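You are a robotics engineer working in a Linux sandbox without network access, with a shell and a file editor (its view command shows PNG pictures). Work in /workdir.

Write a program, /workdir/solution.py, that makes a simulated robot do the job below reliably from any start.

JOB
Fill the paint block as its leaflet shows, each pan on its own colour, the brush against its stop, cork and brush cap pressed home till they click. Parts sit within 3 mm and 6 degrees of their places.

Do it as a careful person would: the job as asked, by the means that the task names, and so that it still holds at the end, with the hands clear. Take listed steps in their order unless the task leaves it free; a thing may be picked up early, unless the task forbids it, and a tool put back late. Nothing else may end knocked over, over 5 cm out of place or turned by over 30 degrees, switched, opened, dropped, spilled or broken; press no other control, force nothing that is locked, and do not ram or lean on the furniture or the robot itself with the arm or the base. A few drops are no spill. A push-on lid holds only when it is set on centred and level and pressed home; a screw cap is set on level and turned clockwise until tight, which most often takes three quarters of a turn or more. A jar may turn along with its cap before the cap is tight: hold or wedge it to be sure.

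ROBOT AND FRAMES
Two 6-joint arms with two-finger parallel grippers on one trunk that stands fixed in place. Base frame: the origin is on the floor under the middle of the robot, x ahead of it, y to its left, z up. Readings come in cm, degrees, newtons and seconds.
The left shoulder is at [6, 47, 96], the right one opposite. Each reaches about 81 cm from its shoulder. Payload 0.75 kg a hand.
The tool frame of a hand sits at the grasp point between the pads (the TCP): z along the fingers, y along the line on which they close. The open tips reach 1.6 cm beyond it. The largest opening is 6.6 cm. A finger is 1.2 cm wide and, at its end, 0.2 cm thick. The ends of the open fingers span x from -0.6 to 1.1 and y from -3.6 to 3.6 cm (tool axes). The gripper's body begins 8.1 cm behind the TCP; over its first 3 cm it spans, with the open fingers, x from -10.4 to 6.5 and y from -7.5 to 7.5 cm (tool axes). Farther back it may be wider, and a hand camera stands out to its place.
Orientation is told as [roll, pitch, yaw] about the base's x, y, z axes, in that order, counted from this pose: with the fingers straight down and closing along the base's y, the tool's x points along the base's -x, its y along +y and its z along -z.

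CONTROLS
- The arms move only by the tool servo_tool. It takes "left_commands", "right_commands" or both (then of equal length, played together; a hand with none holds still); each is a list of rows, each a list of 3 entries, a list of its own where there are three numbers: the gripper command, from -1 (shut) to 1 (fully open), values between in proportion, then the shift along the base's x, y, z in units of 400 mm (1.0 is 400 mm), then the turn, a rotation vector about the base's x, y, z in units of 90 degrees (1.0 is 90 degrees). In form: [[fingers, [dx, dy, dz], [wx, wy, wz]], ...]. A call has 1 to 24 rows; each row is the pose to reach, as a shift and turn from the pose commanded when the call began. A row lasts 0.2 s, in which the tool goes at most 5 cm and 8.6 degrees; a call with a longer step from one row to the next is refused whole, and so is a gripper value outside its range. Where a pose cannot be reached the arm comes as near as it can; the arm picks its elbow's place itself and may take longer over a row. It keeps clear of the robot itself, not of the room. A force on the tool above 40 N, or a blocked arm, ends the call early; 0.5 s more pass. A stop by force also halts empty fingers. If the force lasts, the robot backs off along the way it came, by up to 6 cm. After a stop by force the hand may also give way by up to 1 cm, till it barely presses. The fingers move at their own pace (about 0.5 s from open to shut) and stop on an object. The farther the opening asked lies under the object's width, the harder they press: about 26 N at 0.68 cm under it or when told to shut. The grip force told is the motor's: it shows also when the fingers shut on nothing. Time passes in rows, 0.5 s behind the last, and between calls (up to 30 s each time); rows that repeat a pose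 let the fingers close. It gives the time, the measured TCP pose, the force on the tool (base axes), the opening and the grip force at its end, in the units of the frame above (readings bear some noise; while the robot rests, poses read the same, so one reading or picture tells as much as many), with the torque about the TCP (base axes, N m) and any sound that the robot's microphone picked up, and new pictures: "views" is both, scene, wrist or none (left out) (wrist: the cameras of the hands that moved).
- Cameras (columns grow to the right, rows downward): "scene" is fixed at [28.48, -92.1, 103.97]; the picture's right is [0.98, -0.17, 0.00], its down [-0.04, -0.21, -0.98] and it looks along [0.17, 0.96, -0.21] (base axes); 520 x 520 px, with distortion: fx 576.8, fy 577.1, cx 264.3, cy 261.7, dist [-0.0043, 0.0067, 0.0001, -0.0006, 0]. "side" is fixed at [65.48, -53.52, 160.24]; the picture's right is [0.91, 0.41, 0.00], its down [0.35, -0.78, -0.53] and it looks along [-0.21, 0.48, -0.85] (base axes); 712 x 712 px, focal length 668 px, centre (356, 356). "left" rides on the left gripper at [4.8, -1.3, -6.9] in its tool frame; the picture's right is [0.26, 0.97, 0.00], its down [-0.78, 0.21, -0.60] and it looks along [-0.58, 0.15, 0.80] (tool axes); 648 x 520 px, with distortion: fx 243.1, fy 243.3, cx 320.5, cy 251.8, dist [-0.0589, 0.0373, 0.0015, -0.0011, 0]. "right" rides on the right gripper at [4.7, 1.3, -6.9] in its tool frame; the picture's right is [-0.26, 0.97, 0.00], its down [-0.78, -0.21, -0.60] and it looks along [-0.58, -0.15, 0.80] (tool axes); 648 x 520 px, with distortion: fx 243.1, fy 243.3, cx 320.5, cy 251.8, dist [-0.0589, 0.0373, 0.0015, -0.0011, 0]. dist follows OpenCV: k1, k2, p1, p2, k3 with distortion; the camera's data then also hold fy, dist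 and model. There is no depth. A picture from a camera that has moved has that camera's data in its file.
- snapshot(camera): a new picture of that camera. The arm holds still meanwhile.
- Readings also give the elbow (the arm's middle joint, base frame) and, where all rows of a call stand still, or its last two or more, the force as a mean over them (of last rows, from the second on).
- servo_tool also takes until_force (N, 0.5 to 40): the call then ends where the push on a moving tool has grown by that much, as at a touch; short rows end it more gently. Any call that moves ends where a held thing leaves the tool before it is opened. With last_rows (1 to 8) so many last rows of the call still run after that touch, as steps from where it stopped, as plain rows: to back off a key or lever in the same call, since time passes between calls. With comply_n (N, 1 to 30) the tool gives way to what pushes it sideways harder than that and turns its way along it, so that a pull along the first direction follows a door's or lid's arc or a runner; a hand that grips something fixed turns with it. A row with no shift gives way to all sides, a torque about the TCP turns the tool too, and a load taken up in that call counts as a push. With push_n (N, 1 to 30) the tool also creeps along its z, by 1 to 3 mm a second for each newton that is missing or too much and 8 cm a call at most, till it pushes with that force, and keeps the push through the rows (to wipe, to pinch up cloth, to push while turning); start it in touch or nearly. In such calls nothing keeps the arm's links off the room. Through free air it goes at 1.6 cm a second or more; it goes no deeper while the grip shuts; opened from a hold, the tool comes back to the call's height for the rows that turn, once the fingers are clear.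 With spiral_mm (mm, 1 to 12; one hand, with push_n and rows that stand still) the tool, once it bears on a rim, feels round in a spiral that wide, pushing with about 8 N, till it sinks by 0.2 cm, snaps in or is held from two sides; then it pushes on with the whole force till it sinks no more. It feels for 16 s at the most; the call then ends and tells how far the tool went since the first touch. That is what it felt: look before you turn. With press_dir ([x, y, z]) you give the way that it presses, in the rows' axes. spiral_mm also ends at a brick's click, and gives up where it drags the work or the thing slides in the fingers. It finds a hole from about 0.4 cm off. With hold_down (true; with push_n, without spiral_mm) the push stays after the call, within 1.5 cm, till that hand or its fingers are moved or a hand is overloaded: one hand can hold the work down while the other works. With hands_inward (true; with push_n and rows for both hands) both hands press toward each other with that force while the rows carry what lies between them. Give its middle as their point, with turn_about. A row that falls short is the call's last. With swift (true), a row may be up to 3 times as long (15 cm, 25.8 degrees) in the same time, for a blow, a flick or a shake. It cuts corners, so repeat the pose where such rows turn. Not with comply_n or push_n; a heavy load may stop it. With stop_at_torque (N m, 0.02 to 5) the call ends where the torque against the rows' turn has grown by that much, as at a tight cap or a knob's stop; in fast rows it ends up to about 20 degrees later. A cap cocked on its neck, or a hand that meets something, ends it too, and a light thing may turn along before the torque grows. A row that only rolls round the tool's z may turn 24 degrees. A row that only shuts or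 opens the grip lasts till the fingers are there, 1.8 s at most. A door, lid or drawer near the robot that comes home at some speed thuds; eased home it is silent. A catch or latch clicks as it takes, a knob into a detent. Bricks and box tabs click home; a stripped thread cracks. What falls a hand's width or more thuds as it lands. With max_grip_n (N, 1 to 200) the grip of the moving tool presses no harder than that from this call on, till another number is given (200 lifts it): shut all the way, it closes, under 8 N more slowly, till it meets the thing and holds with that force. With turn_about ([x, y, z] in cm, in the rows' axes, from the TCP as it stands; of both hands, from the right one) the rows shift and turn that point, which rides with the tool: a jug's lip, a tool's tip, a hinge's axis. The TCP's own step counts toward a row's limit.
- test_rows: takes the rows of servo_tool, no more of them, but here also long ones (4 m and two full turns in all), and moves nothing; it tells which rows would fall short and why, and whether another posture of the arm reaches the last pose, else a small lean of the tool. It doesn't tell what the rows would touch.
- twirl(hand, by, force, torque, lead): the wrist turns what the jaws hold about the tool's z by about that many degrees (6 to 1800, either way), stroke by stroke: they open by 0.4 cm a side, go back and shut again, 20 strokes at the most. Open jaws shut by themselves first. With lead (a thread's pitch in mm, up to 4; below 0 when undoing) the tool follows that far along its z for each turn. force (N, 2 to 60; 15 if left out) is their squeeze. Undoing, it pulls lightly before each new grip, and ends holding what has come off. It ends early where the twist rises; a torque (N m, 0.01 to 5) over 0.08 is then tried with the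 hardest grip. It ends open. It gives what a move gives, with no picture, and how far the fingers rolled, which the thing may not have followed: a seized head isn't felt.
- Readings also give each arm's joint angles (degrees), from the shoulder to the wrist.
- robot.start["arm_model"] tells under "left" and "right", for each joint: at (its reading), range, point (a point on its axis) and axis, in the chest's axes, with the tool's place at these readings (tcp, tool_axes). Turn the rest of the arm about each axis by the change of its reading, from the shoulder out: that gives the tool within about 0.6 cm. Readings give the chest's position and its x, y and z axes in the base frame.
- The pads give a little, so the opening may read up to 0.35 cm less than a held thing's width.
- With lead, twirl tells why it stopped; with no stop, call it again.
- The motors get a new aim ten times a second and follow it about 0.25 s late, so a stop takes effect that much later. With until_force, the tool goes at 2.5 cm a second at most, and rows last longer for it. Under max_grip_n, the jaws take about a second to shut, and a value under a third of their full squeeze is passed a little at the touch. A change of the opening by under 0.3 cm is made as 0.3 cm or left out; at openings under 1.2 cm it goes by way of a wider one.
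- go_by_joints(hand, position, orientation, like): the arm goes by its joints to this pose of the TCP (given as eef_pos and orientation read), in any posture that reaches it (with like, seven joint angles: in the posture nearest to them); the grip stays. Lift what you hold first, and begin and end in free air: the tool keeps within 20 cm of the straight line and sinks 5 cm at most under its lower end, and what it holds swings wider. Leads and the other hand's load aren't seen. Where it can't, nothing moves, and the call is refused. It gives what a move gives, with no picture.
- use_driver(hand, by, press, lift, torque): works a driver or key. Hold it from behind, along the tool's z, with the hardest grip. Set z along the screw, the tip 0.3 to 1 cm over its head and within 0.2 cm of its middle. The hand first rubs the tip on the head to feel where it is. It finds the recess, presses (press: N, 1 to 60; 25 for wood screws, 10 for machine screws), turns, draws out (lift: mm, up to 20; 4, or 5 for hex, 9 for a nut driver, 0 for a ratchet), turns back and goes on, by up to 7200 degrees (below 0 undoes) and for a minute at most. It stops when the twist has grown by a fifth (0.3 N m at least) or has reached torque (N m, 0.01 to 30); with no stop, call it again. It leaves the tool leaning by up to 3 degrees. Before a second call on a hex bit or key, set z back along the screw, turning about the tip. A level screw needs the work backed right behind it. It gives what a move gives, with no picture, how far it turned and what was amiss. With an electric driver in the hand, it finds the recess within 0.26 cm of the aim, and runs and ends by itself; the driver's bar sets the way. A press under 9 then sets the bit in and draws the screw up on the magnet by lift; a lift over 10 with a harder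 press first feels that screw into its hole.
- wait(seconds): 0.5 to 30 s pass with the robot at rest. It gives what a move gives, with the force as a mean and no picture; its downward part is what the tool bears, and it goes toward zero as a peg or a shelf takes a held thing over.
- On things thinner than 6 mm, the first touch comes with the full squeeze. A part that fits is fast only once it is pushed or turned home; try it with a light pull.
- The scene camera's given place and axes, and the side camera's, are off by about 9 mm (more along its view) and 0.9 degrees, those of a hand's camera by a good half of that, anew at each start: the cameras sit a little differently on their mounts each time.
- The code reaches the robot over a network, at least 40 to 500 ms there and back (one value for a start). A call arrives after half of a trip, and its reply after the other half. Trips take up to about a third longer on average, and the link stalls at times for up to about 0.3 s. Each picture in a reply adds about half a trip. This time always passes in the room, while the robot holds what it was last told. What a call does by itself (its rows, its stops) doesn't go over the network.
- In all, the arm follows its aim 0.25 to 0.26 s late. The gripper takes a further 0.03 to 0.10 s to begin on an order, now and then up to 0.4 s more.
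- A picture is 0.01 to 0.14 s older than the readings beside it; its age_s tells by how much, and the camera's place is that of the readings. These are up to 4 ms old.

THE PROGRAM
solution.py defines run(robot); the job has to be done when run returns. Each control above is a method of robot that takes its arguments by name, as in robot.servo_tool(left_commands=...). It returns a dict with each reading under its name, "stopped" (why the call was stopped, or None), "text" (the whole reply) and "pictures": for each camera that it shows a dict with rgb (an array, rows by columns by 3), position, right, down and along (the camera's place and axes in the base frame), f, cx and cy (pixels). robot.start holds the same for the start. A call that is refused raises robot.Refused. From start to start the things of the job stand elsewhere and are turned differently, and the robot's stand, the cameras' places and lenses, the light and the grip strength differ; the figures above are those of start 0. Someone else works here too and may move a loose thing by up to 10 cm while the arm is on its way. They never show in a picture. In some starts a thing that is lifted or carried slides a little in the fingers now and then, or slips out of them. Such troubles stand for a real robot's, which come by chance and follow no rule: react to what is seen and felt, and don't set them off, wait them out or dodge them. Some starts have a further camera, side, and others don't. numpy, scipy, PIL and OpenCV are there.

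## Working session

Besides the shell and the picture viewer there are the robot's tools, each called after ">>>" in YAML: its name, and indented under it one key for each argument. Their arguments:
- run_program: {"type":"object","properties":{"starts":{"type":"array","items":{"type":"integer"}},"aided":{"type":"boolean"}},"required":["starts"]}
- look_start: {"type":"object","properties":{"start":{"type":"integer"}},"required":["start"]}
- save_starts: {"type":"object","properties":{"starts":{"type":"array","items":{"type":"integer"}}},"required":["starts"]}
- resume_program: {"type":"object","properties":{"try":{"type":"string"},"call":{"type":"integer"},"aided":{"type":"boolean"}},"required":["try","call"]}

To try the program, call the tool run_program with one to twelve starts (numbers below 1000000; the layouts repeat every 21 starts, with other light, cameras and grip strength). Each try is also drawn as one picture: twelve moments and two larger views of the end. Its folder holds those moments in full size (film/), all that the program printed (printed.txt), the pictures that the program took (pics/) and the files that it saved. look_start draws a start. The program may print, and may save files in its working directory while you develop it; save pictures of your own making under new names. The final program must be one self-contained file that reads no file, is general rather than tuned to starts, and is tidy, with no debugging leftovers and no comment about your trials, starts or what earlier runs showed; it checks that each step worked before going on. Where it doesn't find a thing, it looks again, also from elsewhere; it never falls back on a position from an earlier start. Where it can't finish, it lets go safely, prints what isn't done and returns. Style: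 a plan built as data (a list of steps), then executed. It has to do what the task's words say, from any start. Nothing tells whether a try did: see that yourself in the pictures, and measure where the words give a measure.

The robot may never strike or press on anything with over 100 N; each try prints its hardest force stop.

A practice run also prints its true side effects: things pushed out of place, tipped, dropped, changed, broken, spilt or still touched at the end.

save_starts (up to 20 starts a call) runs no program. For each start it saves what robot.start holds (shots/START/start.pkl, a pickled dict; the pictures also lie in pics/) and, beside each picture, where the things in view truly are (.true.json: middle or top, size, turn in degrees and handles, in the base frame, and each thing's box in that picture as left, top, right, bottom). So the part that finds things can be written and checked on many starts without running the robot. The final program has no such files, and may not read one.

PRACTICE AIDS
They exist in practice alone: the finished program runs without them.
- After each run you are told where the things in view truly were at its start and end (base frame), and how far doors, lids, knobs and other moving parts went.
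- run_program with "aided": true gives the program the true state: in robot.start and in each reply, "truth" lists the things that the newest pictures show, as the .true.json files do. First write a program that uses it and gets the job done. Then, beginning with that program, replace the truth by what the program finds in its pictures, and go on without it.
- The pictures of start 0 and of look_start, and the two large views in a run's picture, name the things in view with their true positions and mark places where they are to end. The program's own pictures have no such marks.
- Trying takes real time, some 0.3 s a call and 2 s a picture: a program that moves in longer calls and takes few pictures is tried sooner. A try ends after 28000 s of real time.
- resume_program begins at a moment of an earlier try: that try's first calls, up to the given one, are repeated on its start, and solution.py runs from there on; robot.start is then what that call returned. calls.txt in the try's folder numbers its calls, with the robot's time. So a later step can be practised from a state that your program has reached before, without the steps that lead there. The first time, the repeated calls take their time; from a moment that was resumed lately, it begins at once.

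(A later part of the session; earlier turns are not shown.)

View /workdir/runs/042_start178/film.png

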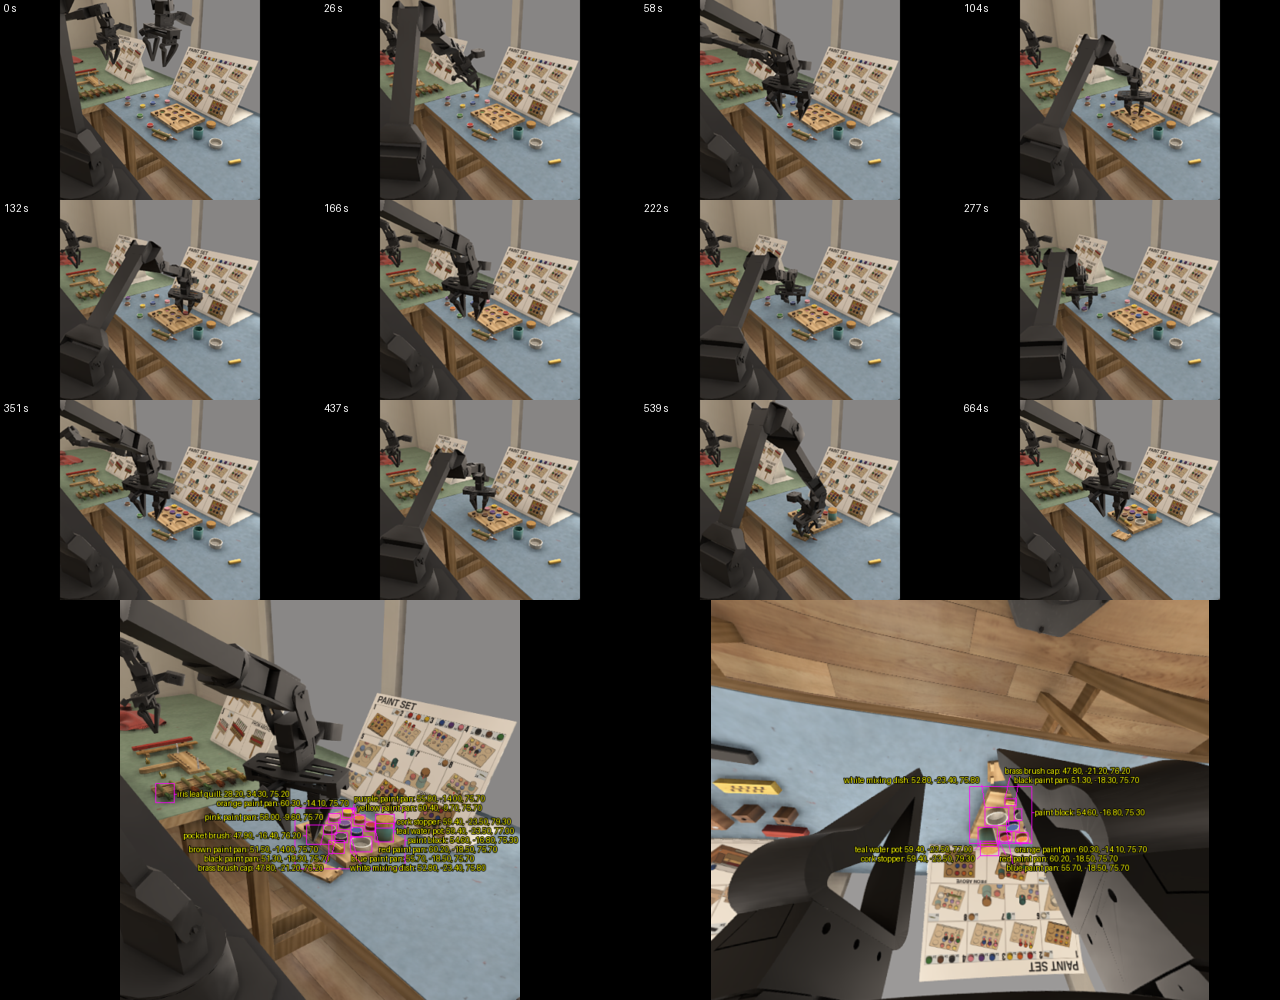

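>>> run_program:
  starts: [188,189,190,191,192,193,194,195,196,197,198,199]

```text
start 188: the program ran to its end; ended at 591 s after 233 calls; force stops 0; side effects: none; picture: runs/043_start188/film.png
truly, at the start (base frame, cm): paint block middle [56.2, -7.0, 75.3], turned -90.0 degrees; yellow paint pan middle [45.0, 9.4, 74.8], turned -75.0 degrees; orange paint pan middle [57.6, 20.0, 74.8], turned -93.0 degrees; red paint pan middle [37.6, -7.1, 74.8], turned -178.0 degrees; pink paint pan middle [62.2, 9.8, 74.8], turned -109.0 degrees; purple paint pan middle [44.5, 20.5, 74.8], turned 137.0 degrees; blue paint pan middle [63.8, 17.8, 74.8], turned -129.0 degrees; green paint pan middle [56.0, 9.0, 74.8], turned 164.0 degrees; brown paint pan middle [42.2, 3.3, 74.8], turned -102.0 degrees; black paint pan middle [47.5, 14.9, 74.8], turned -118.0 degrees; teal water pot middle [66.1, -38.3, 76.1], turned -123.0 degrees; white mixing dish middle [60.7, -27.6, 74.9], turned 40.0 degrees; pocket brush middle [40.2, -21.0, 75.2], turned -11.0 degrees; cork stopper middle [40.6, -33.6, 75.1], turned 60.0 degrees; brass brush cap middle [50.4, -38.0, 74.6], turned -146.0 degrees; brush rest middle [40.6, -19.5, 74.6], turned -101.0 degrees
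truly, at the end (base frame, cm): paint block middle [48.3, -0.4, 75.3], turned -90.0 degrees; yellow paint pan middle [53.9, 6.8, 75.7], turned -71.0 degrees; orange paint pan middle [54.0, 2.3, 75.7], turned -107.0 degrees; red paint pan middle [53.9, -2.0, 75.7], turned -166.0 degrees; pink paint pan middle [49.6, 6.8, 75.7], turned -119.0 degrees; purple paint pan middle [49.6, 2.4, 75.7], turned 126.0 degrees; blue paint pan middle [49.6, -2.0, 75.7], turned -151.0 degrees; green paint pan middle [45.2, 6.9, 75.7], turned 155.0 degrees; brown paint pan middle [45.1, 2.5, 75.7], turned -101.0 degrees; black paint pan middle [45.1, -1.9, 75.7], turned -132.0 degrees; teal water pot middle [53.3, -7.0, 77.0], turned -91.0 degrees; white mixing dish middle [46.7, -7.0, 75.8], turned 64.0 degrees; pocket brush middle [41.6, -0.1, 76.2], turned -1.0 degrees; cork stopper middle [53.3, -7.0, 79.3], turned 99.0 degrees; brass brush cap middle [41.5, -4.9, 76.2], turned -1.0 degrees; iris leaf quill middle [28.2, 44.3, 75.2], turned 0.0 degrees
the paint block is filled

start 189: the program ran to its end; ended at 661 s after 248 calls; force stops 0; side effects: none; picture: runs/043_start189/film.png
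truly, at the start (base frame, cm): paint block middle [55.0, -7.1, 75.3], turned -98.0 degrees; yellow paint pan middle [53.0, 24.3, 74.8], turned 145.0 degrees; orange paint pan middle [52.5, 17.6, 74.8], turned -84.0 degrees; red paint pan middle [39.5, -6.5, 74.8], turned 55.0 degrees; pink paint pan middle [62.1, 12.1, 74.8], turned -113.0 degrees; purple paint pan middle [40.6, 25.5, 74.8], turned -78.0 degrees; blue paint pan middle [60.5, 17.3, 74.8], turned 82.0 degrees; green paint pan middle [55.3, 8.4, 74.8], turned -90.0 degrees; brown paint pan middle [40.7, 12.9, 74.8], turned -21.0 degrees; black paint pan middle [42.4, 19.0, 74.8], turned -140.0 degrees; teal water pot middle [50.3, -43.4, 76.1], turned 66.0 degrees; white mixing dish middle [58.3, -32.1, 74.9], turned 167.0 degrees; pocket brush middle [40.9, -18.4, 75.2], turned -4.0 degrees; cork stopper middle [39.7, -30.3, 75.1], turned -80.0 degrees; brass brush cap middle [52.0, -22.1, 74.6], turned -27.0 degrees; brush rest middle [41.1, -16.9, 74.6], turned -94.0 degrees
truly, at the end (base frame, cm): paint block middle [45.9, 1.9, 75.3], turned -101.0 degrees; yellow paint pan middle [52.7, 7.9, 75.7], turned 131.0 degrees; orange paint pan middle [51.9, 3.6, 75.7], turned -95.0 degrees; red paint pan middle [51.0, -0.8, 75.7], turned 91.0 degrees; pink paint pan middle [48.3, 8.7, 75.7], turned -123.0 degrees; purple paint pan middle [47.5, 4.4, 75.7], turned -91.0 degrees; blue paint pan middle [46.8, 0.0, 75.7], turned 62.0 degrees; green paint pan middle [44.1, 9.5, 75.7], turned -117.0 degrees; brown paint pan middle [43.3, 5.2, 75.7], turned -34.0 degrees; black paint pan middle [42.4, 0.9, 75.7], turned -153.0 degrees; teal water pot middle [49.6, -5.5, 77.0], turned 106.0 degrees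; white mixing dish middle [43.0, -4.4, 75.8], turned -160.0 degrees; pocket brush middle [39.3, 3.4, 76.2], turned -11.0 degrees; cork stopper middle [49.6, -5.5, 79.3], turned -62.0 degrees; brass brush cap middle [38.4, -1.3, 76.2], turned 169.0 degrees; iris leaf quill middle [39.6, 44.3, 75.2], turned 0.0 degrees
the paint block is filled

start 190: the program ran to its end; ended at 551 s after 223 calls; force stops 0; side effects: none; picture: runs/043_start190/film.png
truly, at the start (base frame, cm): paint block middle [56.9, 0.4, 75.3], turned -91.0 degrees; yellow paint pan middle [55.4, 24.9, 74.8], turned 116.0 degrees; orange paint pan middle [58.1, 34.0, 74.8], turned -97.0 degrees; red paint pan middle [49.6, 23.9, 74.8], turned 52.0 degrees; pink paint pan middle [60.8, 17.4, 74.8], turned -88.0 degrees; purple paint pan middle [41.8, 34.5, 74.8], turned 74.0 degrees; blue paint pan middle [67.2, 28.4, 74.8], turned -102.0 degrees; green paint pan middle [39.3, 9.0, 74.8], turned -91.0 degrees; brown paint pan middle [43.4, 15.4, 74.8], turned 12.0 degrees; black paint pan middle [46.9, 32.5, 74.8], turned -91.0 degrees; teal water pot middle [63.7, -16.7, 76.1], turned 148.0 degrees; white mixing dish middle [68.2, -27.1, 74.9], turned -29.0 degrees; pocket brush middle [42.3, -16.7, 75.2], turned -14.0 degrees; cork stopper middle [43.3, -28.5, 75.1], turned 99.0 degrees; brass brush cap middle [51.5, -15.1, 74.6], turned 65.0 degrees; raw ink stick middle [44.7, -49.5, 74.6], turned -95.0 degrees
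truly, at the end (base frame, cm): paint block middle [45.3, 2.5, 75.3], turned -91.0 degrees; yellow paint pan middle [51.0, 9.6, 75.7], turned 100.0 degrees; orange paint pan middle [50.9, 5.3, 75.7], turned -126.0 degrees; red paint pan middle [50.8, 0.9, 75.7], turned 34.0 degrees; pink paint pan middle [46.6, 9.7, 75.7], turned -103.0 degrees; purple paint pan middle [46.5, 5.3, 75.7], turned 48.0 degrees; blue paint pan middle [46.4, 0.9, 75.7], turned -134.0 degrees; green paint pan middle [42.2, 9.8, 75.7], turned -79.0 degrees; brown paint pan middle [42.1, 5.4, 75.7], turned 32.0 degrees; black paint pan middle [42.1, 1.0, 75.7], turned -124.0 degrees; teal water pot middle [50.2, -4.2, 77.0], turned 165.0 degrees; white mixing dish middle [43.7, -4.1, 75.8], turned -9.0 degrees; pocket brush middle [38.6, 2.8, 76.2], turned -2.0 degrees; cork stopper middle [50.2, -4.2, 79.3], turned 120.0 degrees; brass brush cap middle [38.5, -2.0, 76.2], turned -1.0 degrees; iris leaf quill middle [28.2, 54.3, 75.2], turned 0.0 degrees
the paint block is filled

start 191: the program ran to its end; ended at 561 s after 226 calls; force stops 0; side effects: none; picture: runs/043_start191/film.png
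truly, at the start (base frame, cm): paint block middle [54.9, 2.8, 75.3], turned -97.0 degrees; yellow paint pan middle [64.8, 24.2, 74.8], turned -123.0 degrees; orange paint pan middle [58.7, 31.1, 74.8], turned -81.0 degrees; red paint pan middle [59.4, 16.9, 74.8], turned -11.0 degrees; pink paint pan middle [64.6, 17.5, 74.8], turned -90.0 degrees; purple paint pan middle [40.1, 30.2, 74.8], turned -93.0 degrees; blue paint pan middle [53.2, 27.2, 74.8], turned -100.0 degrees; green paint pan middle [52.2, 17.9, 74.8], turned -171.0 degrees; brown paint pan middle [39.8, 14.4, 74.8], turned -54.0 degrees; black paint pan middle [40.6, 21.2, 74.8], turned 78.0 degrees; teal water pot middle [41.2, 4.5, 76.1], turned -1.0 degrees; white mixing dish middle [54.1, -17.2, 74.9], turned -109.0 degrees; pocket brush middle [45.2, -17.3, 75.2], turned 28.0 degrees; cork stopper middle [60.9, -28.6, 75.1], turned 19.0 degrees; brass brush cap middle [43.7, -28.1, 74.6], turned -133.0 degrees; brush rest middle [44.6, -16.0, 74.6], turned -62.0 degrees
truly, at the end (base frame, cm): paint block middle [45.5, 0.9, 75.3], turned -97.0 degrees; yellow paint pan middle [51.9, 7.3, 75.7], turned -143.0 degrees; orange paint pan middle [51.4, 2.9, 75.7], turned -109.0 degrees; red paint pan middle [50.9, -1.5, 75.7], turned -29.0 degrees; pink paint pan middle [47.5, 7.9, 75.7], turned -107.0 degrees; purple paint pan middle [47.0, 3.5, 75.7], turned -113.0 degrees; blue paint pan middle [46.6, -0.8, 75.7], turned -127.0 degrees; green paint pan middle [43.2, 8.4, 75.7], turned 175.0 degrees; brown paint pan middle [42.6, 4.0, 75.7], turned -50.0 degrees; black paint pan middle [42.1, -0.3, 75.7], turned 63.0 degrees; teal water pot middle [49.7, -6.3, 77.0], turned -12.0 degrees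; white mixing dish middle [43.2, -5.5, 75.8], turned -73.0 degrees; pocket brush middle [38.9, 2.0, 76.2], turned -8.0 degrees; cork stopper middle [49.7, -6.3, 79.3], turned 44.0 degrees; brass brush cap middle [38.3, -2.8, 76.2], turned 172.0 degrees; raw ink stick middle [44.7, -49.5, 74.6], turned -95.0 degrees
the paint block is filled

start 192: the program ran to its end; ended at 580 s after 226 calls; force stops 0; side effects: none; picture: runs/043_start192/film.png
truly, at the start (base frame, cm): paint block middle [58.6, 0.6, 75.3], turned -89.0 degrees; yellow paint pan middle [59.8, 15.7, 74.8], turned -81.0 degrees; orange paint pan middle [70.7, 32.8, 74.8], turned 2.0 degrees; red paint pan middle [46.3, 17.6, 74.8], turned -179.0 degrees; pink paint pan middle [64.5, 24.1, 74.8], turned -60.0 degrees; purple paint pan middle [51.2, 26.4, 74.8], turned -25.0 degrees; blue paint pan middle [45.9, 27.1, 74.8], turned -108.0 degrees; green paint pan middle [44.9, 11.4, 74.8], turned -71.0 degrees; brown paint pan middle [41.1, 22.2, 74.8], turned 85.0 degrees; black paint pan middle [51.2, 35.9, 74.8], turned 8.0 degrees; teal water pot middle [43.3, 4.9, 76.1], turned 142.0 degrees; white mixing dish middle [47.4, -30.8, 74.9], turned 108.0 degrees; pocket brush middle [42.0, -18.1, 75.2], turned 12.0 degrees; cork stopper middle [61.5, -31.4, 75.1], turned 61.0 degrees; brass brush cap middle [57.1, -16.9, 74.6], turned -35.0 degrees; brush rest middle [41.7, -16.7, 74.6], turned -78.0 degrees
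truly, at the end (base frame, cm): paint block middle [45.7, 4.6, 75.3], turned -89.0 degrees; yellow paint pan middle [51.2, 11.9, 75.7], turned -89.0 degrees; orange paint pan middle [51.4, 7.5, 75.7], turned -7.0 degrees; red paint pan middle [51.3, 3.1, 75.7], turned -168.0 degrees; pink paint pan middle [46.8, 11.9, 75.7], turned -81.0 degrees; purple paint pan middle [46.9, 7.5, 75.7], turned -45.0 degrees; blue paint pan middle [47.0, 3.1, 75.7], turned -129.0 degrees; green paint pan middle [42.4, 11.8, 75.7], turned -74.0 degrees; brown paint pan middle [42.5, 7.4, 75.7], turned 72.0 degrees; black paint pan middle [42.5, 3.0, 75.7], turned -49.0 degrees; teal water pot middle [50.8, -2.0, 77.0], turned 133.0 degrees; white mixing dish middle [44.3, -2.0, 75.8], turned 145.0 degrees; pocket brush middle [39.0, 4.8, 76.2], turned 0.0 degrees; cork stopper middle [50.8, -2.0, 79.3], turned 90.0 degrees; brass brush cap middle [39.0, 0.0, 76.2], turned 1.0 degrees; flax quill middle [32.2, 54.3, 75.2], turned 180.0 degrees
the paint block is filled

start 193: the program ran to its end; ended at 601 s after 228 calls; force stops 0; side effects: none; picture: runs/043_start193/film.png
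truly, at the start (base frame, cm): paint block middle [58.5, 3.7, 75.3], turned -87.0 degrees; yellow paint pan middle [63.5, 23.6, 74.8], turned 157.0 degrees; orange paint pan middle [62.1, 31.2, 74.8], turned -144.0 degrees; red paint pan middle [43.9, 15.6, 74.8], turned -120.0 degrees; pink paint pan middle [63.4, 18.0, 74.8], turned -171.0 degrees; purple paint pan middle [46.9, 21.5, 74.8], turned -95.0 degrees; blue paint pan middle [57.8, 24.5, 74.8], turned -110.0 degrees; green paint pan middle [52.1, 20.0, 74.8], turned -77.0 degrees; brown paint pan middle [44.7, 34.6, 74.8], turned -112.0 degrees; black paint pan middle [44.9, 26.9, 74.8], turned -88.0 degrees; teal water pot middle [59.5, -13.2, 76.1], turned -162.0 degrees; white mixing dish middle [43.0, 0.8, 74.9], turned 124.0 degrees; pocket brush middle [49.3, -14.7, 75.2], turned 25.0 degrees; cork stopper middle [63.8, -23.6, 75.1], turned -171.0 degrees; brass brush cap middle [40.6, -27.3, 74.6], turned 156.0 degrees; brush rest middle [48.7, -13.3, 74.6], turned -65.0 degrees
truly, at the end (base frame, cm): paint block middle [45.9, 4.8, 75.3], turned -86.0 degrees; yellow paint pan middle [51.0, 12.4, 75.7], turned 141.0 degrees; orange paint pan middle [51.3, 8.0, 75.7], turned -170.0 degrees; red paint pan middle [51.6, 3.6, 75.7], turned -125.0 degrees; pink paint pan middle [46.6, 12.1, 75.7], turned 175.0 degrees; purple paint pan middle [46.8, 7.7, 75.7], turned -107.0 degrees; blue paint pan middle [47.2, 3.3, 75.7], turned -124.0 degrees; green paint pan middle [42.2, 11.8, 75.7], turned -91.0 degrees; brown paint pan middle [42.5, 7.4, 75.7], turned -142.0 degrees; black paint pan middle [42.7, 3.1, 75.7], turned -102.0 degrees; teal water pot middle [51.2, -1.5, 77.0], turned -149.0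 degrees; white mixing dish middle [44.7, -1.8, 75.8], turned 150.0 degrees; pocket brush middle [39.1, 4.6, 76.2], turned 3.0 degrees; cork stopper middle [51.2, -1.5, 79.3], turned -148.0 degrees; brass brush cap middle [39.4, -0.2, 76.2], turned 3.0 degrees; pine needle quill middle [35.8, 54.3, 75.2], turned 0.0 degrees
draw the block near: the block has moved
the paint block is filled

start 194: the program ran to its end; ended at 548 s after 142 calls; force stops 0; side effects: none; picture: runs/043_start194/film.png
truly, at the start (base frame, cm): paint block middle [59.5, -2.5, 75.3], turned -89.0 degrees; yellow paint pan middle [59.3, 22.0, 74.8], turned -91.0 degrees; orange paint pan middle [72.4, 27.2, 74.8], turned -58.0 degrees; red paint pan middle [41.8, -1.6, 74.8], turned -8.0 degrees; pink paint pan middle [61.0, 13.3, 74.8], turned -91.0 degrees; purple paint pan middle [40.5, 23.2, 74.8], turned 104.0 degrees; blue paint pan middle [53.2, 19.7, 74.8], turned -150.0 degrees; green paint pan middle [53.6, 11.5, 74.8], turned -94.0 degrees; brown paint pan middle [43.1, 8.4, 74.8], turned -127.0 degrees; black paint pan middle [49.1, 29.0, 74.8], turned 35.0 degrees; teal water pot middle [41.5, -9.5, 76.1], turned -144.0 degrees; white mixing dish middle [54.6, -39.8, 74.9], turned -52.0 degrees; pocket brush middle [56.4, -27.8, 75.2], turned -2.0 degrees; cork stopper middle [71.5, -29.3, 75.1], turned -162.0 degrees; brass brush cap middle [44.5, -32.2, 74.6], turned -47.0 degrees; brush rest middle [56.6, -26.4, 74.6], turned -92.0 degrees
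truly, at the end (base frame, cm): paint block middle [45.8, -1.0, 75.3], turned -89.0 degrees; yellow paint pan middle [59.3, 22.0, 74.8], turned -91.0 degrees; orange paint pan middle [73.7, 20.4, 74.8], turned -122.0 degrees; red paint pan middle [51.4, -2.6, 75.7], turned -16.0 degrees; pink paint pan middle [61.0, 13.3, 74.8], turned -91.0 degrees; purple paint pan middle [40.5, 23.2, 74.8], turned 104.0 degrees; blue paint pan middle [53.2, 19.7, 74.8], turned -150.0 degrees; green paint pan middle [53.6, 11.5, 74.8], turned -94.0 degrees; brown paint pan middle [43.1, 12.9, 74.8], turned -123.0 degrees; black paint pan middle [49.1, 29.0, 74.8], turned 35.0 degrees; teal water pot middle [41.5, -17.3, 76.1], turned -151.0 degrees; white mixing dish middle [54.6, -39.8, 74.9], turned -52.0 degrees; pocket brush middle [56.4, -27.8, 75.2], turned -2.0 degrees; cork stopper middle [71.5, -29.3, 75.1], turned -162.0 degrees; brass brush cap middle [44.5, -32.2, 74.6], turned -47.0 degrees; flax quill middle [32.2, 49.3, 75.2], turned 180.0 degrees
seat the orange pan: the orange is not between the fingers
seat the orange pan: not in sight: orange
seat the orange pan: not in sight: orange
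seat the orange pan: the orange seems to be out of reach
seat the orange pan: the orange seems to be out of reach
seat the orange pan: the orange seems to be out of reach
not done: seat the orange pan; not in place: orange, yellow, blue, purple, pink, black, brown, green, dish, pot, cork, brush, cap

start 195: the program ran to its end; ended at 757 s after 249 calls; force stops 0; side effects: none; picture: runs/043_start195/film.png
truly, at the start (base frame, cm): paint block middle [57.5, -6.7, 75.3], turned -92.0 degrees; yellow paint pan middle [50.8, 16.2, 74.8], turned -64.0 degrees; orange paint pan middle [58.7, 23.4, 74.8], turned -120.0 degrees; red paint pan middle [45.3, 15.7, 74.8], turned -175.0 degrees; pink paint pan middle [60.4, 7.5, 74.8], turned -96.0 degrees; purple paint pan middle [45.7, 25.4, 74.8], turned -51.0 degrees; blue paint pan middle [63.7, 17.2, 74.8], turned -69.0 degrees; green paint pan middle [42.7, 5.8, 74.8], turned -99.0 degrees; brown paint pan middle [37.7, 16.4, 74.8], turned -75.0 degrees; black paint pan middle [53.0, 24.6, 74.8], turned -21.0 degrees; teal water pot middle [66.2, -36.7, 76.1], turned -1.0 degrees; white mixing dish middle [40.7, -10.6, 74.9], turned 5.0 degrees; pocket brush middle [41.0, -23.2, 75.2], turned 9.0 degrees; cork stopper middle [53.8, -24.4, 75.1], turned 29.0 degrees; brass brush cap middle [46.1, -33.2, 74.6], turned -140.0 degrees; brush rest middle [40.9, -21.7, 74.6], turned -81.0 degrees
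truly, at the end (base frame, cm): paint block middle [45.8, 1.6, 75.3], turned -94.0 degrees; yellow paint pan middle [51.9, 8.4, 75.7], turned -79.0 degrees; orange paint pan middle [51.6, 4.0, 75.7], turned -139.0 degrees; red paint pan middle [51.3, -0.4, 75.7], turned -173.0 degrees; pink paint pan middle [47.6, 8.7, 75.7], turned -103.0 degrees; purple paint pan middle [47.2, 4.3, 75.7], turned -79.0 degrees; blue paint pan middle [46.9, -0.1, 75.7], turned -90.0 degrees; green paint pan middle [43.1, 9.0, 75.7], turned -96.0 degrees; brown paint pan middle [42.8, 4.6, 75.7], turned -80.0 degrees; black paint pan middle [42.5, 0.2, 75.7], turned -47.0 degrees; teal water pot middle [50.3, -5.4, 77.0], turned 33.0 degrees; white mixing dish middle [43.8, -4.9, 75.8], turned 17.0 degrees; pocket brush middle [39.2, 2.3, 76.2], turned -4.0 degrees; cork stopper middle [50.3, -5.4, 79.3], turned 48.0 degrees; brass brush cap middle [38.8, -2.5, 76.2], turned -4.0 degrees; iris leaf quill middle [28.2, 44.3, 75.2], turned 0.0 degrees
lead the cap over the bristles: the right arm stopped: stopped in row 12 (right hand): the held thing left the tool; the commanded pose is now the measured one
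the paint block is filled

start 196: the program ran to its end; ended at 653 s after 254 calls; force stops 0; side effects: none; picture: runs/043_start196/film.png
truly, at the start (base frame, cm): paint block middle [58.7, -8.3, 75.3], turned -88.0 degrees; yellow paint pan middle [54.1, 14.6, 74.8], turned 52.0 degrees; orange paint pan middle [64.6, 18.4, 74.8], turned -153.0 degrees; red paint pan middle [38.7, 7.5, 74.8], turned -99.0 degrees; pink paint pan middle [58.3, 7.7, 74.8], turned -97.0 degrees; purple paint pan middle [42.4, 25.3, 74.8], turned -36.0 degrees; blue paint pan middle [65.3, 12.3, 74.8], turned -145.0 degrees; green paint pan middle [49.3, 5.8, 74.8], turned 170.0 degrees; brown paint pan middle [41.3, 15.2, 74.8], turned 133.0 degrees; black paint pan middle [46.7, 17.2, 74.8], turned -108.0 degrees; teal water pot middle [45.3, -16.0, 76.1], turned -71.0 degrees; white mixing dish middle [42.2, -4.2, 74.9], turned 63.0 degrees; pocket brush middle [41.1, -26.3, 75.2], turned 16.0 degrees; cork stopper middle [53.8, -42.1, 75.1], turned 69.0 degrees; brass brush cap middle [52.4, -29.2, 74.6], turned -10.0 degrees; brush rest middle [40.7, -24.9, 74.6], turned -74.0 degrees
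truly, at the end (base frame, cm): paint block middle [46.1, 1.3, 75.3], turned -91.0 degrees; yellow paint pan middle [51.8, 8.5, 75.7], turned 55.0 degrees; orange paint pan middle [51.7, 4.0, 75.7], turned -170.0 degrees; red paint pan middle [51.7, -0.4, 75.7], turned -64.0 degrees; pink paint pan middle [47.4, 8.5, 75.7], turned -104.0 degrees; purple paint pan middle [47.3, 4.0, 75.7], turned -37.0 degrees; blue paint pan middle [47.3, -0.3, 75.7], turned -165.0 degrees; green paint pan middle [43.0, 8.6, 75.7], turned 166.0 degrees; brown paint pan middle [42.9, 4.1, 75.7], turned 125.0 degrees; black paint pan middle [42.9, -0.2, 75.7], turned -115.0 degrees; teal water pot middle [51.1, -5.4, 77.0], turned -66.0 degrees; white mixing dish middle [44.4, -5.3, 75.8], turned 70.0 degrees; pocket brush middle [39.4, 1.7, 76.2], turned -1.0 degrees; cork stopper middle [51.1, -5.4, 79.3], turned 105.0 degrees; brass brush cap middle [39.3, -3.1, 76.2], turned 179.0 degrees; iris leaf quill middle [39.6, 44.3, 75.2], turned 0.0 degrees
the paint block is filled

start 197: the program ran to its end; ended at 647 s after 259 calls; force stops 0; side effects: none; picture: runs/043_start197/film.png
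truly, at the start (base frame, cm): paint block middle [58.5, -10.2, 75.3], turned -84.0 degrees; yellow paint pan middle [48.1, 16.0, 74.8], turned -96.0 degrees; orange paint pan middle [65.9, 22.9, 74.8], turned 114.0 degrees; red paint pan middle [41.2, 6.1, 74.8], turned -13.0 degrees; pink paint pan middle [64.6, 5.5, 74.8], turned -111.0 degrees; purple paint pan middle [42.5, 24.6, 74.8], turned -145.0 degrees; blue paint pan middle [62.7, 16.1, 74.8], turned -95.0 degrees; green paint pan middle [54.9, 7.1, 74.8], turned 83.0 degrees; brown paint pan middle [40.5, 16.4, 74.8], turned -75.0 degrees; black paint pan middle [57.6, 22.4, 74.8], turned -109.0 degrees; teal water pot middle [57.6, -32.7, 76.1], turned -96.0 degrees; white mixing dish middle [41.5, -1.3, 74.9], turned 10.0 degrees; pocket brush middle [45.1, -16.1, 75.2], turned 6.0 degrees; cork stopper middle [64.8, -39.9, 75.1], turned -114.0 degrees; brass brush cap middle [44.5, -30.6, 74.6], turned 0.0 degrees; brush rest middle [45.0, -14.6, 74.6], turned -84.0 degrees
truly, at the end (base frame, cm): paint block middle [45.6, 3.0, 75.3], turned -85.0 degrees; yellow paint pan middle [50.5, 10.6, 75.7], turned -70.0 degrees; orange paint pan middle [51.0, 6.3, 75.7], turned 92.0 degrees; red paint pan middle [51.3, 1.9, 75.7], turned -10.0 degrees; pink paint pan middle [46.2, 10.3, 75.7], turned -110.0 degrees; purple paint pan middle [46.5, 5.9, 75.7], turned -160.0 degrees; blue paint pan middle [47.0, 1.5, 75.7], turned -115.0 degrees; green paint pan middle [41.8, 9.8, 75.7], turned 74.0 degrees; brown paint pan middle [42.2, 5.5, 75.7], turned -83.0 degrees; black paint pan middle [42.5, 1.2, 75.7], turned -126.0 degrees; teal water pot middle [51.2, -3.2, 77.0], turned -70.0 degrees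; white mixing dish middle [44.5, -3.7, 75.8], turned -5.0 degrees; pocket brush middle [38.8, 2.7, 76.2], turned 5.0 degrees; cork stopper middle [51.2, -3.2, 79.3], turned -79.0 degrees; brass brush cap middle [39.3, -2.1, 76.2], turned 5.0 degrees; iris leaf quill middle [28.2, 44.4, 75.2], turned 0.0 degrees
the paint block is filled

start 198: the program ran to its end; ended at 650 s after 241 calls; force stops 0; side effects: none; picture: runs/043_start198/film.png
truly, at the start (base frame, cm): paint block middle [55.3, -6.7, 75.3], turned -84.0 degrees; yellow paint pan middle [45.7, 15.7, 74.8], turned -101.0 degrees; orange paint pan middle [63.1, 20.5, 74.8], turned -41.0 degrees; red paint pan middle [39.5, 7.5, 74.8], turned -23.0 degrees; pink paint pan middle [57.4, 9.5, 74.8], turned 32.0 degrees; purple paint pan middle [39.7, 24.7, 74.8], turned -23.0 degrees; blue paint pan middle [54.4, 17.1, 74.8], turned -139.0 degrees; green paint pan middle [51.4, 10.7, 74.8], turned -115.0 degrees; brown paint pan middle [44.8, 10.4, 74.8], turned 117.0 degrees; black paint pan middle [46.2, 25.8, 74.8], turned -114.0 degrees; teal water pot middle [46.3, -37.0, 76.1], turned 27.0 degrees; white mixing dish middle [40.9, -15.0, 74.9], turned -83.0 degrees; pocket brush middle [42.3, -25.3, 75.2], turned -28.0 degrees; cork stopper middle [57.3, -27.7, 75.1], turned 106.0 degrees; brass brush cap middle [63.7, -25.9, 74.6], turned -136.0 degrees; brush rest middle [43.1, -24.0, 74.6], turned -118.0 degrees
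truly, at the end (base frame, cm): paint block middle [45.7, -2.4, 75.3], turned -85.0 degrees; yellow paint pan middle [50.6, 5.3, 75.7], turned -106.0 degrees; orange paint pan middle [51.0, 0.9, 75.7], turned -62.0 degrees; red paint pan middle [51.4, -3.4, 75.7], turned -36.0 degrees; pink paint pan middle [46.2, 4.9, 75.7], turned 21.0 degrees; purple paint pan middle [46.6, 0.5, 75.7], turned -19.0 degrees; blue paint pan middle [47.0, -3.9, 75.7], turned -159.0 degrees; green paint pan middle [41.8, 4.5, 75.7], turned -127.0 degrees; brown paint pan middle [42.2, 0.1, 75.7], turned 127.0 degrees; black paint pan middle [42.6, -4.2, 75.7], turned -121.0 degrees; teal water pot middle [51.3, -8.5, 77.0], turned 54.0 degrees; white mixing dish middle [44.7, -9.1, 75.8], turned -82.0 degrees; pocket brush middle [39.0, -2.7, 76.2], turned 5.0 degrees; cork stopper middle [51.3, -8.5, 79.3], turned 145.0 degrees; brass brush cap middle [39.4, -7.5, 76.2], turned -175.0 degrees; iris leaf quill middle [28.2, 44.3, 75.2], turned 0.0 degrees
the paint block is filled

start 199: the program ran to its end; ended at 705 s after 265 calls; force stops 0; side effects: none; picture: runs/043_start199/film.png
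truly, at the start (base frame, cm): paint block middle [56.2, -17.0, 75.3], turned -90.0 degrees; yellow paint pan middle [49.1, 1.8, 74.8], turned -93.0 degrees; orange paint pan middle [62.2, 8.1, 74.8], turned -170.0 degrees; red paint pan middle [41.8, -16.4, 74.8], turned -170.0 degrees; pink paint pan middle [62.4, -1.4, 74.8], turned -123.0 degrees; purple paint pan middle [47.8, 15.6, 74.8], turned -140.0 degrees; blue paint pan middle [55.2, 1.6, 74.8], turned -166.0 degrees; green paint pan middle [42.7, -6.2, 74.8], turned 37.0 degrees; brown paint pan middle [44.1, 8.9, 74.8], turned -115.0 degrees; black paint pan middle [56.3, 12.9, 74.8], turned -102.0 degrees; teal water pot middle [52.8, -34.1, 76.1], turned 2.0 degrees; white mixing dish middle [54.3, -42.0, 74.9], turned -128.0 degrees; pocket brush middle [42.2, -26.1, 75.2], turned 16.0 degrees; cork stopper middle [62.8, -32.0, 75.1], turned -25.0 degrees; brass brush cap middle [51.9, -52.3, 74.6], turned 158.0 degrees; brush rest middle [41.9, -24.6, 74.6], turned -74.0 degrees
truly, at the end (base frame, cm): paint block middle [45.9, -3.2, 75.3], turned -93.0 degrees; yellow paint pan middle [51.8, 3.7, 75.7], turned -90.0 degrees; orange paint pan middle [51.6, -0.6, 75.7], turned 178.0 degrees; red paint pan middle [51.4, -5.0, 75.7], turned -178.0 degrees; pink paint pan middle [47.5, 4.0, 75.7], turned -31.0 degrees; purple paint pan middle [47.2, -0.5, 75.7], turned -123.0 degrees; blue paint pan middle [47.0, -4.8, 75.7], turned -175.0 degrees; green paint pan middle [43.0, 4.1, 75.7], turned 63.0 degrees; brown paint pan middle [42.8, -0.3, 75.7], turned -122.0 degrees; black paint pan middle [42.6, -4.7, 75.7], turned -121.0 degrees; teal water pot middle [50.6, -10.0, 77.0], turned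 27.0 degrees; white mixing dish middle [44.0, -9.7, 75.8], turned -81.0 degrees; pocket brush middle [39.2, -2.6, 76.2], turned -3.0 degrees; cork stopper middle [50.6, -10.0, 79.3], turned -1.0 degrees; brass brush cap middle [38.9, -7.4, 76.2], turned 177.0 degrees; iris leaf quill middle [28.2, 34.3, 75.2], turned 0.0 degrees
the paint block is filled
```

```bash
cd /workdir && cmp solution.py runs/042_start176/solution.py && echo same; grep -nE "open\(|imread|imwrite|pickle|truth|np\.load|np\.save|os\.|sys\.|TODO|debug|start [0-9]" solution.py | head -20; grep -n "print(" solution.py; grep -nE "^(import|from) " solution.py; python -m pyflakes solution.py 2>&1 | head; cat src/l_run.py
```

```text
same
1223:    return (np.ptp(ratios, axis=-1) < 0.12) & (ratios.mean(-1) > -0.45)
2477:        print(f"{title}: {trouble}")
2498:        print(f"not done: {PLAN[step][0]}; not in place: {', '.join(job.undone()) or 'nothing'}")
2500:        print("the paint block is filled")
5:import copy
6:from itertools import product
8:import cv2
9:import numpy as np
10:from scipy.linalg import block_diag
11:from scipy.optimize import linear_sum_assignment
12:from scipy.spatial.transform import Rotation
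python3.13: No module named pyflakes
# ---------------------------------------------------------------- the plan

PLAN = [("look over the table", Job.look_over),
        ("draw the block near", Job.draw_block_near),
        *[(f"seat the {name} pan", Job.seat, name) for name in PAINT],
        ("seat the dish", Job.seat, "dish"),
        ("seat the pot", Job.seat, "pot"),
        ("cork the pot", Job.cork),
        ("lay the brush against its stop", Job.lay, "brush"),
        ("lead the cap over the bristles", Job.thread),
        ("press the cap home", Job.press_cap),
        ("see that the capped brush lies against its stop", Job.lay, CAPPED),
        ("check the filled block", Job.check)]
ATTEMPTS = 6


def attempt(title, action, *arguments):
    """Runs an action and tells whether it went through; whatever stopped it is printed."""
    try:
        action(*arguments)
        return True
    except Exception as trouble:
        print(f"{title}: {trouble}")
        return False


def run(robot):
    """Works through the plan; after a trouble it makes safe and takes the plan from the top again."""
    job, troubles, step = Job(robot), [0] * len(PLAN), 0
    while step < len(PLAN):
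        title, action, *arguments = PLAN[step]
        if attempt(title, action, job, *arguments):
            step += 1
            continue
        attempt("make safe", job.recover)
        troubles[step] += 1
        if troubles[step] == ATTEMPTS:
            break
        if troubles[step] == ATTEMPTS // 2:
            attempt("look over the table again", job.look_again)
        step = 0
    attempt("withdraw", job.withdraw)
    if step < len(PLAN):
        print(f"not done: {PLAN[step][0]}; not in place: {', '.join(job.undone()) or 'nothing'}")
    else:
        print("the paint block is filled")
```

```bash
cd /workdir && cat runs/043_start194/calls.txt | cut -c1-200 | sed -n 1,150p; ls runs/043_start194/pics | grep png | wc -l
```

```text
1 3.2 s servo_tool
2 6.0 s servo_tool
3 9.0 s servo_tool
4 12.4 s servo_tool
5 15.0 s servo_tool
6 19.5 s servo_tool
7 22.2 s servo_tool
8 25.3 s servo_tool
9 29.1 s servo_tool
10 31.7 s servo_tool
11 41.2 s servo_tool
12 44.7 s servo_tool
13 49.5 s servo_tool
14 52.3 s servo_tool
15 57.5 s servo_tool
16 62.7 s servo_tool
17 66.3 s servo_tool
18 71.2 s servo_tool
19 74.2 s servo_tool
20 102.4 s servo_tool
21 107.0 s servo_tool
22 109.4 s servo_tool
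23 112.8 s servo_tool
24 114.7 s servo_tool
25 119.2 s servo_tool
26 123.1 s servo_tool
27 125.6 s servo_tool
28 127.7 s servo_tool
29 132.3 s servo_tool
30 137.3 s servo_tool
31 139.6 s servo_tool
32 141.6 s servo_tool
33 143.5 s servo_tool
34 146.7 s servo_tool
35 149.2 s servo_tool
36 151.2 s servo_tool
37 153.2 s servo_tool
38 158.5 s servo_tool
39 163.7 s servo_tool
40 166.0 s servo_tool
41 168.0 s servo_tool
42 169.9 s servo_tool
43 174.6 s servo_tool
44 177.0 s servo_tool
45 179.0 s servo_tool
46 181.0 s servo_tool
47 186.2 s servo_tool
48 192.0 s servo_tool
49 194.6 s servo_tool
50 196.4 s servo_tool
51 198.4 s servo_tool
52 204.2 s servo_tool
53 206.8 s servo_tool
54 208.8 s servo_tool
55 210.9 s servo_tool
56 215.8 s servo_tool
57 220.2 s servo_tool
58 222.6 s servo_tool
59 224.5 s servo_tool
60 226.5 s servo_tool
61 231.7 s servo_tool
62 233.6 s servo_tool
63 236.6 s servo_tool
64 239.8 s servo_tool
65 241.6 s servo_tool
66 243.6 s servo_tool
67 249.2 s servo_tool
68 255.0 s servo_tool
69 256.2 s servo_tool
70 260.9 s servo_tool
71 263.2 s servo_tool
72 265.0 s servo_tool
73 267.1 s servo_tool
74 268.9 s servo_tool
75 273.3 s servo_tool
76 278.3 s servo_tool
77 282.7 s servo_tool
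78 285.1 s servo_tool
79 290.5 s servo_tool
80 293.1 s servo_tool
81 296.6 s servo_tool
82 299.2 s servo_tool
83 307.9 s servo_tool
84 310.7 s servo_tool
85 313.3 s servo_tool
86 317.1 s servo_tool
87 319.7 s servo_tool
88 327.2 s servo_tool
89 330.0 s servo_tool
90 333.8 s servo_tool
91 336.4 s servo_tool
92 344.7 s servo_tool
93 347.4 s servo_tool
94 350.3 s servo_tool
95 354.1 s servo_tool
96 356.9 s servo_tool
97 362.4 s servo_tool
98 366.1 s servo_tool
99 370.0 s servo_tool
100 372.4 s servo_tool
101 377.8 s servo_tool
102 380.4 s servo_tool
103 383.8 s servo_tool
104 386.4 s servo_tool
105 395.0 s servo_tool
106 397.8 s servo_tool
107 400.4 s servo_tool
108 404.2 s servo_tool
109 406.9 s servo_tool
110 413.6 s servo_tool
111 416.4 s servo_tool
112 420.2 s servo_tool
113 422.8 s servo_tool
114 431.7 s servo_tool
115 434.4 s servo_tool
116 437.3 s servo_tool
117 441.1 s servo_tool
118 443.9 s servo_tool
119 448.9 s servo_tool
120 452.6 s servo_tool
121 456.4 s servo_tool
122 459.1 s servo_tool
123 462.6 s servo_tool
124 465.2 s servo_tool
125 469.8 s servo_tool
126 472.6 s servo_tool
127 475.2 s servo_tool
128 479.0 s servo_tool
129 481.6 s servo_tool
130 497.7 s servo_tool
131 502.9 s servo_tool
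132 505.4 s servo_tool
133 511.7 s servo_tool
134 514.0 s servo_tool
135 518.2 s servo_tool
136 524.5 s servo_tool
137 526.5 s servo_tool
138 530.6 s servo_tool
139 536.7 s servo_tool
140 538.8 s servo_tool
141 542.9 s servo_tool
142 547.7 s servo_tool
92
```

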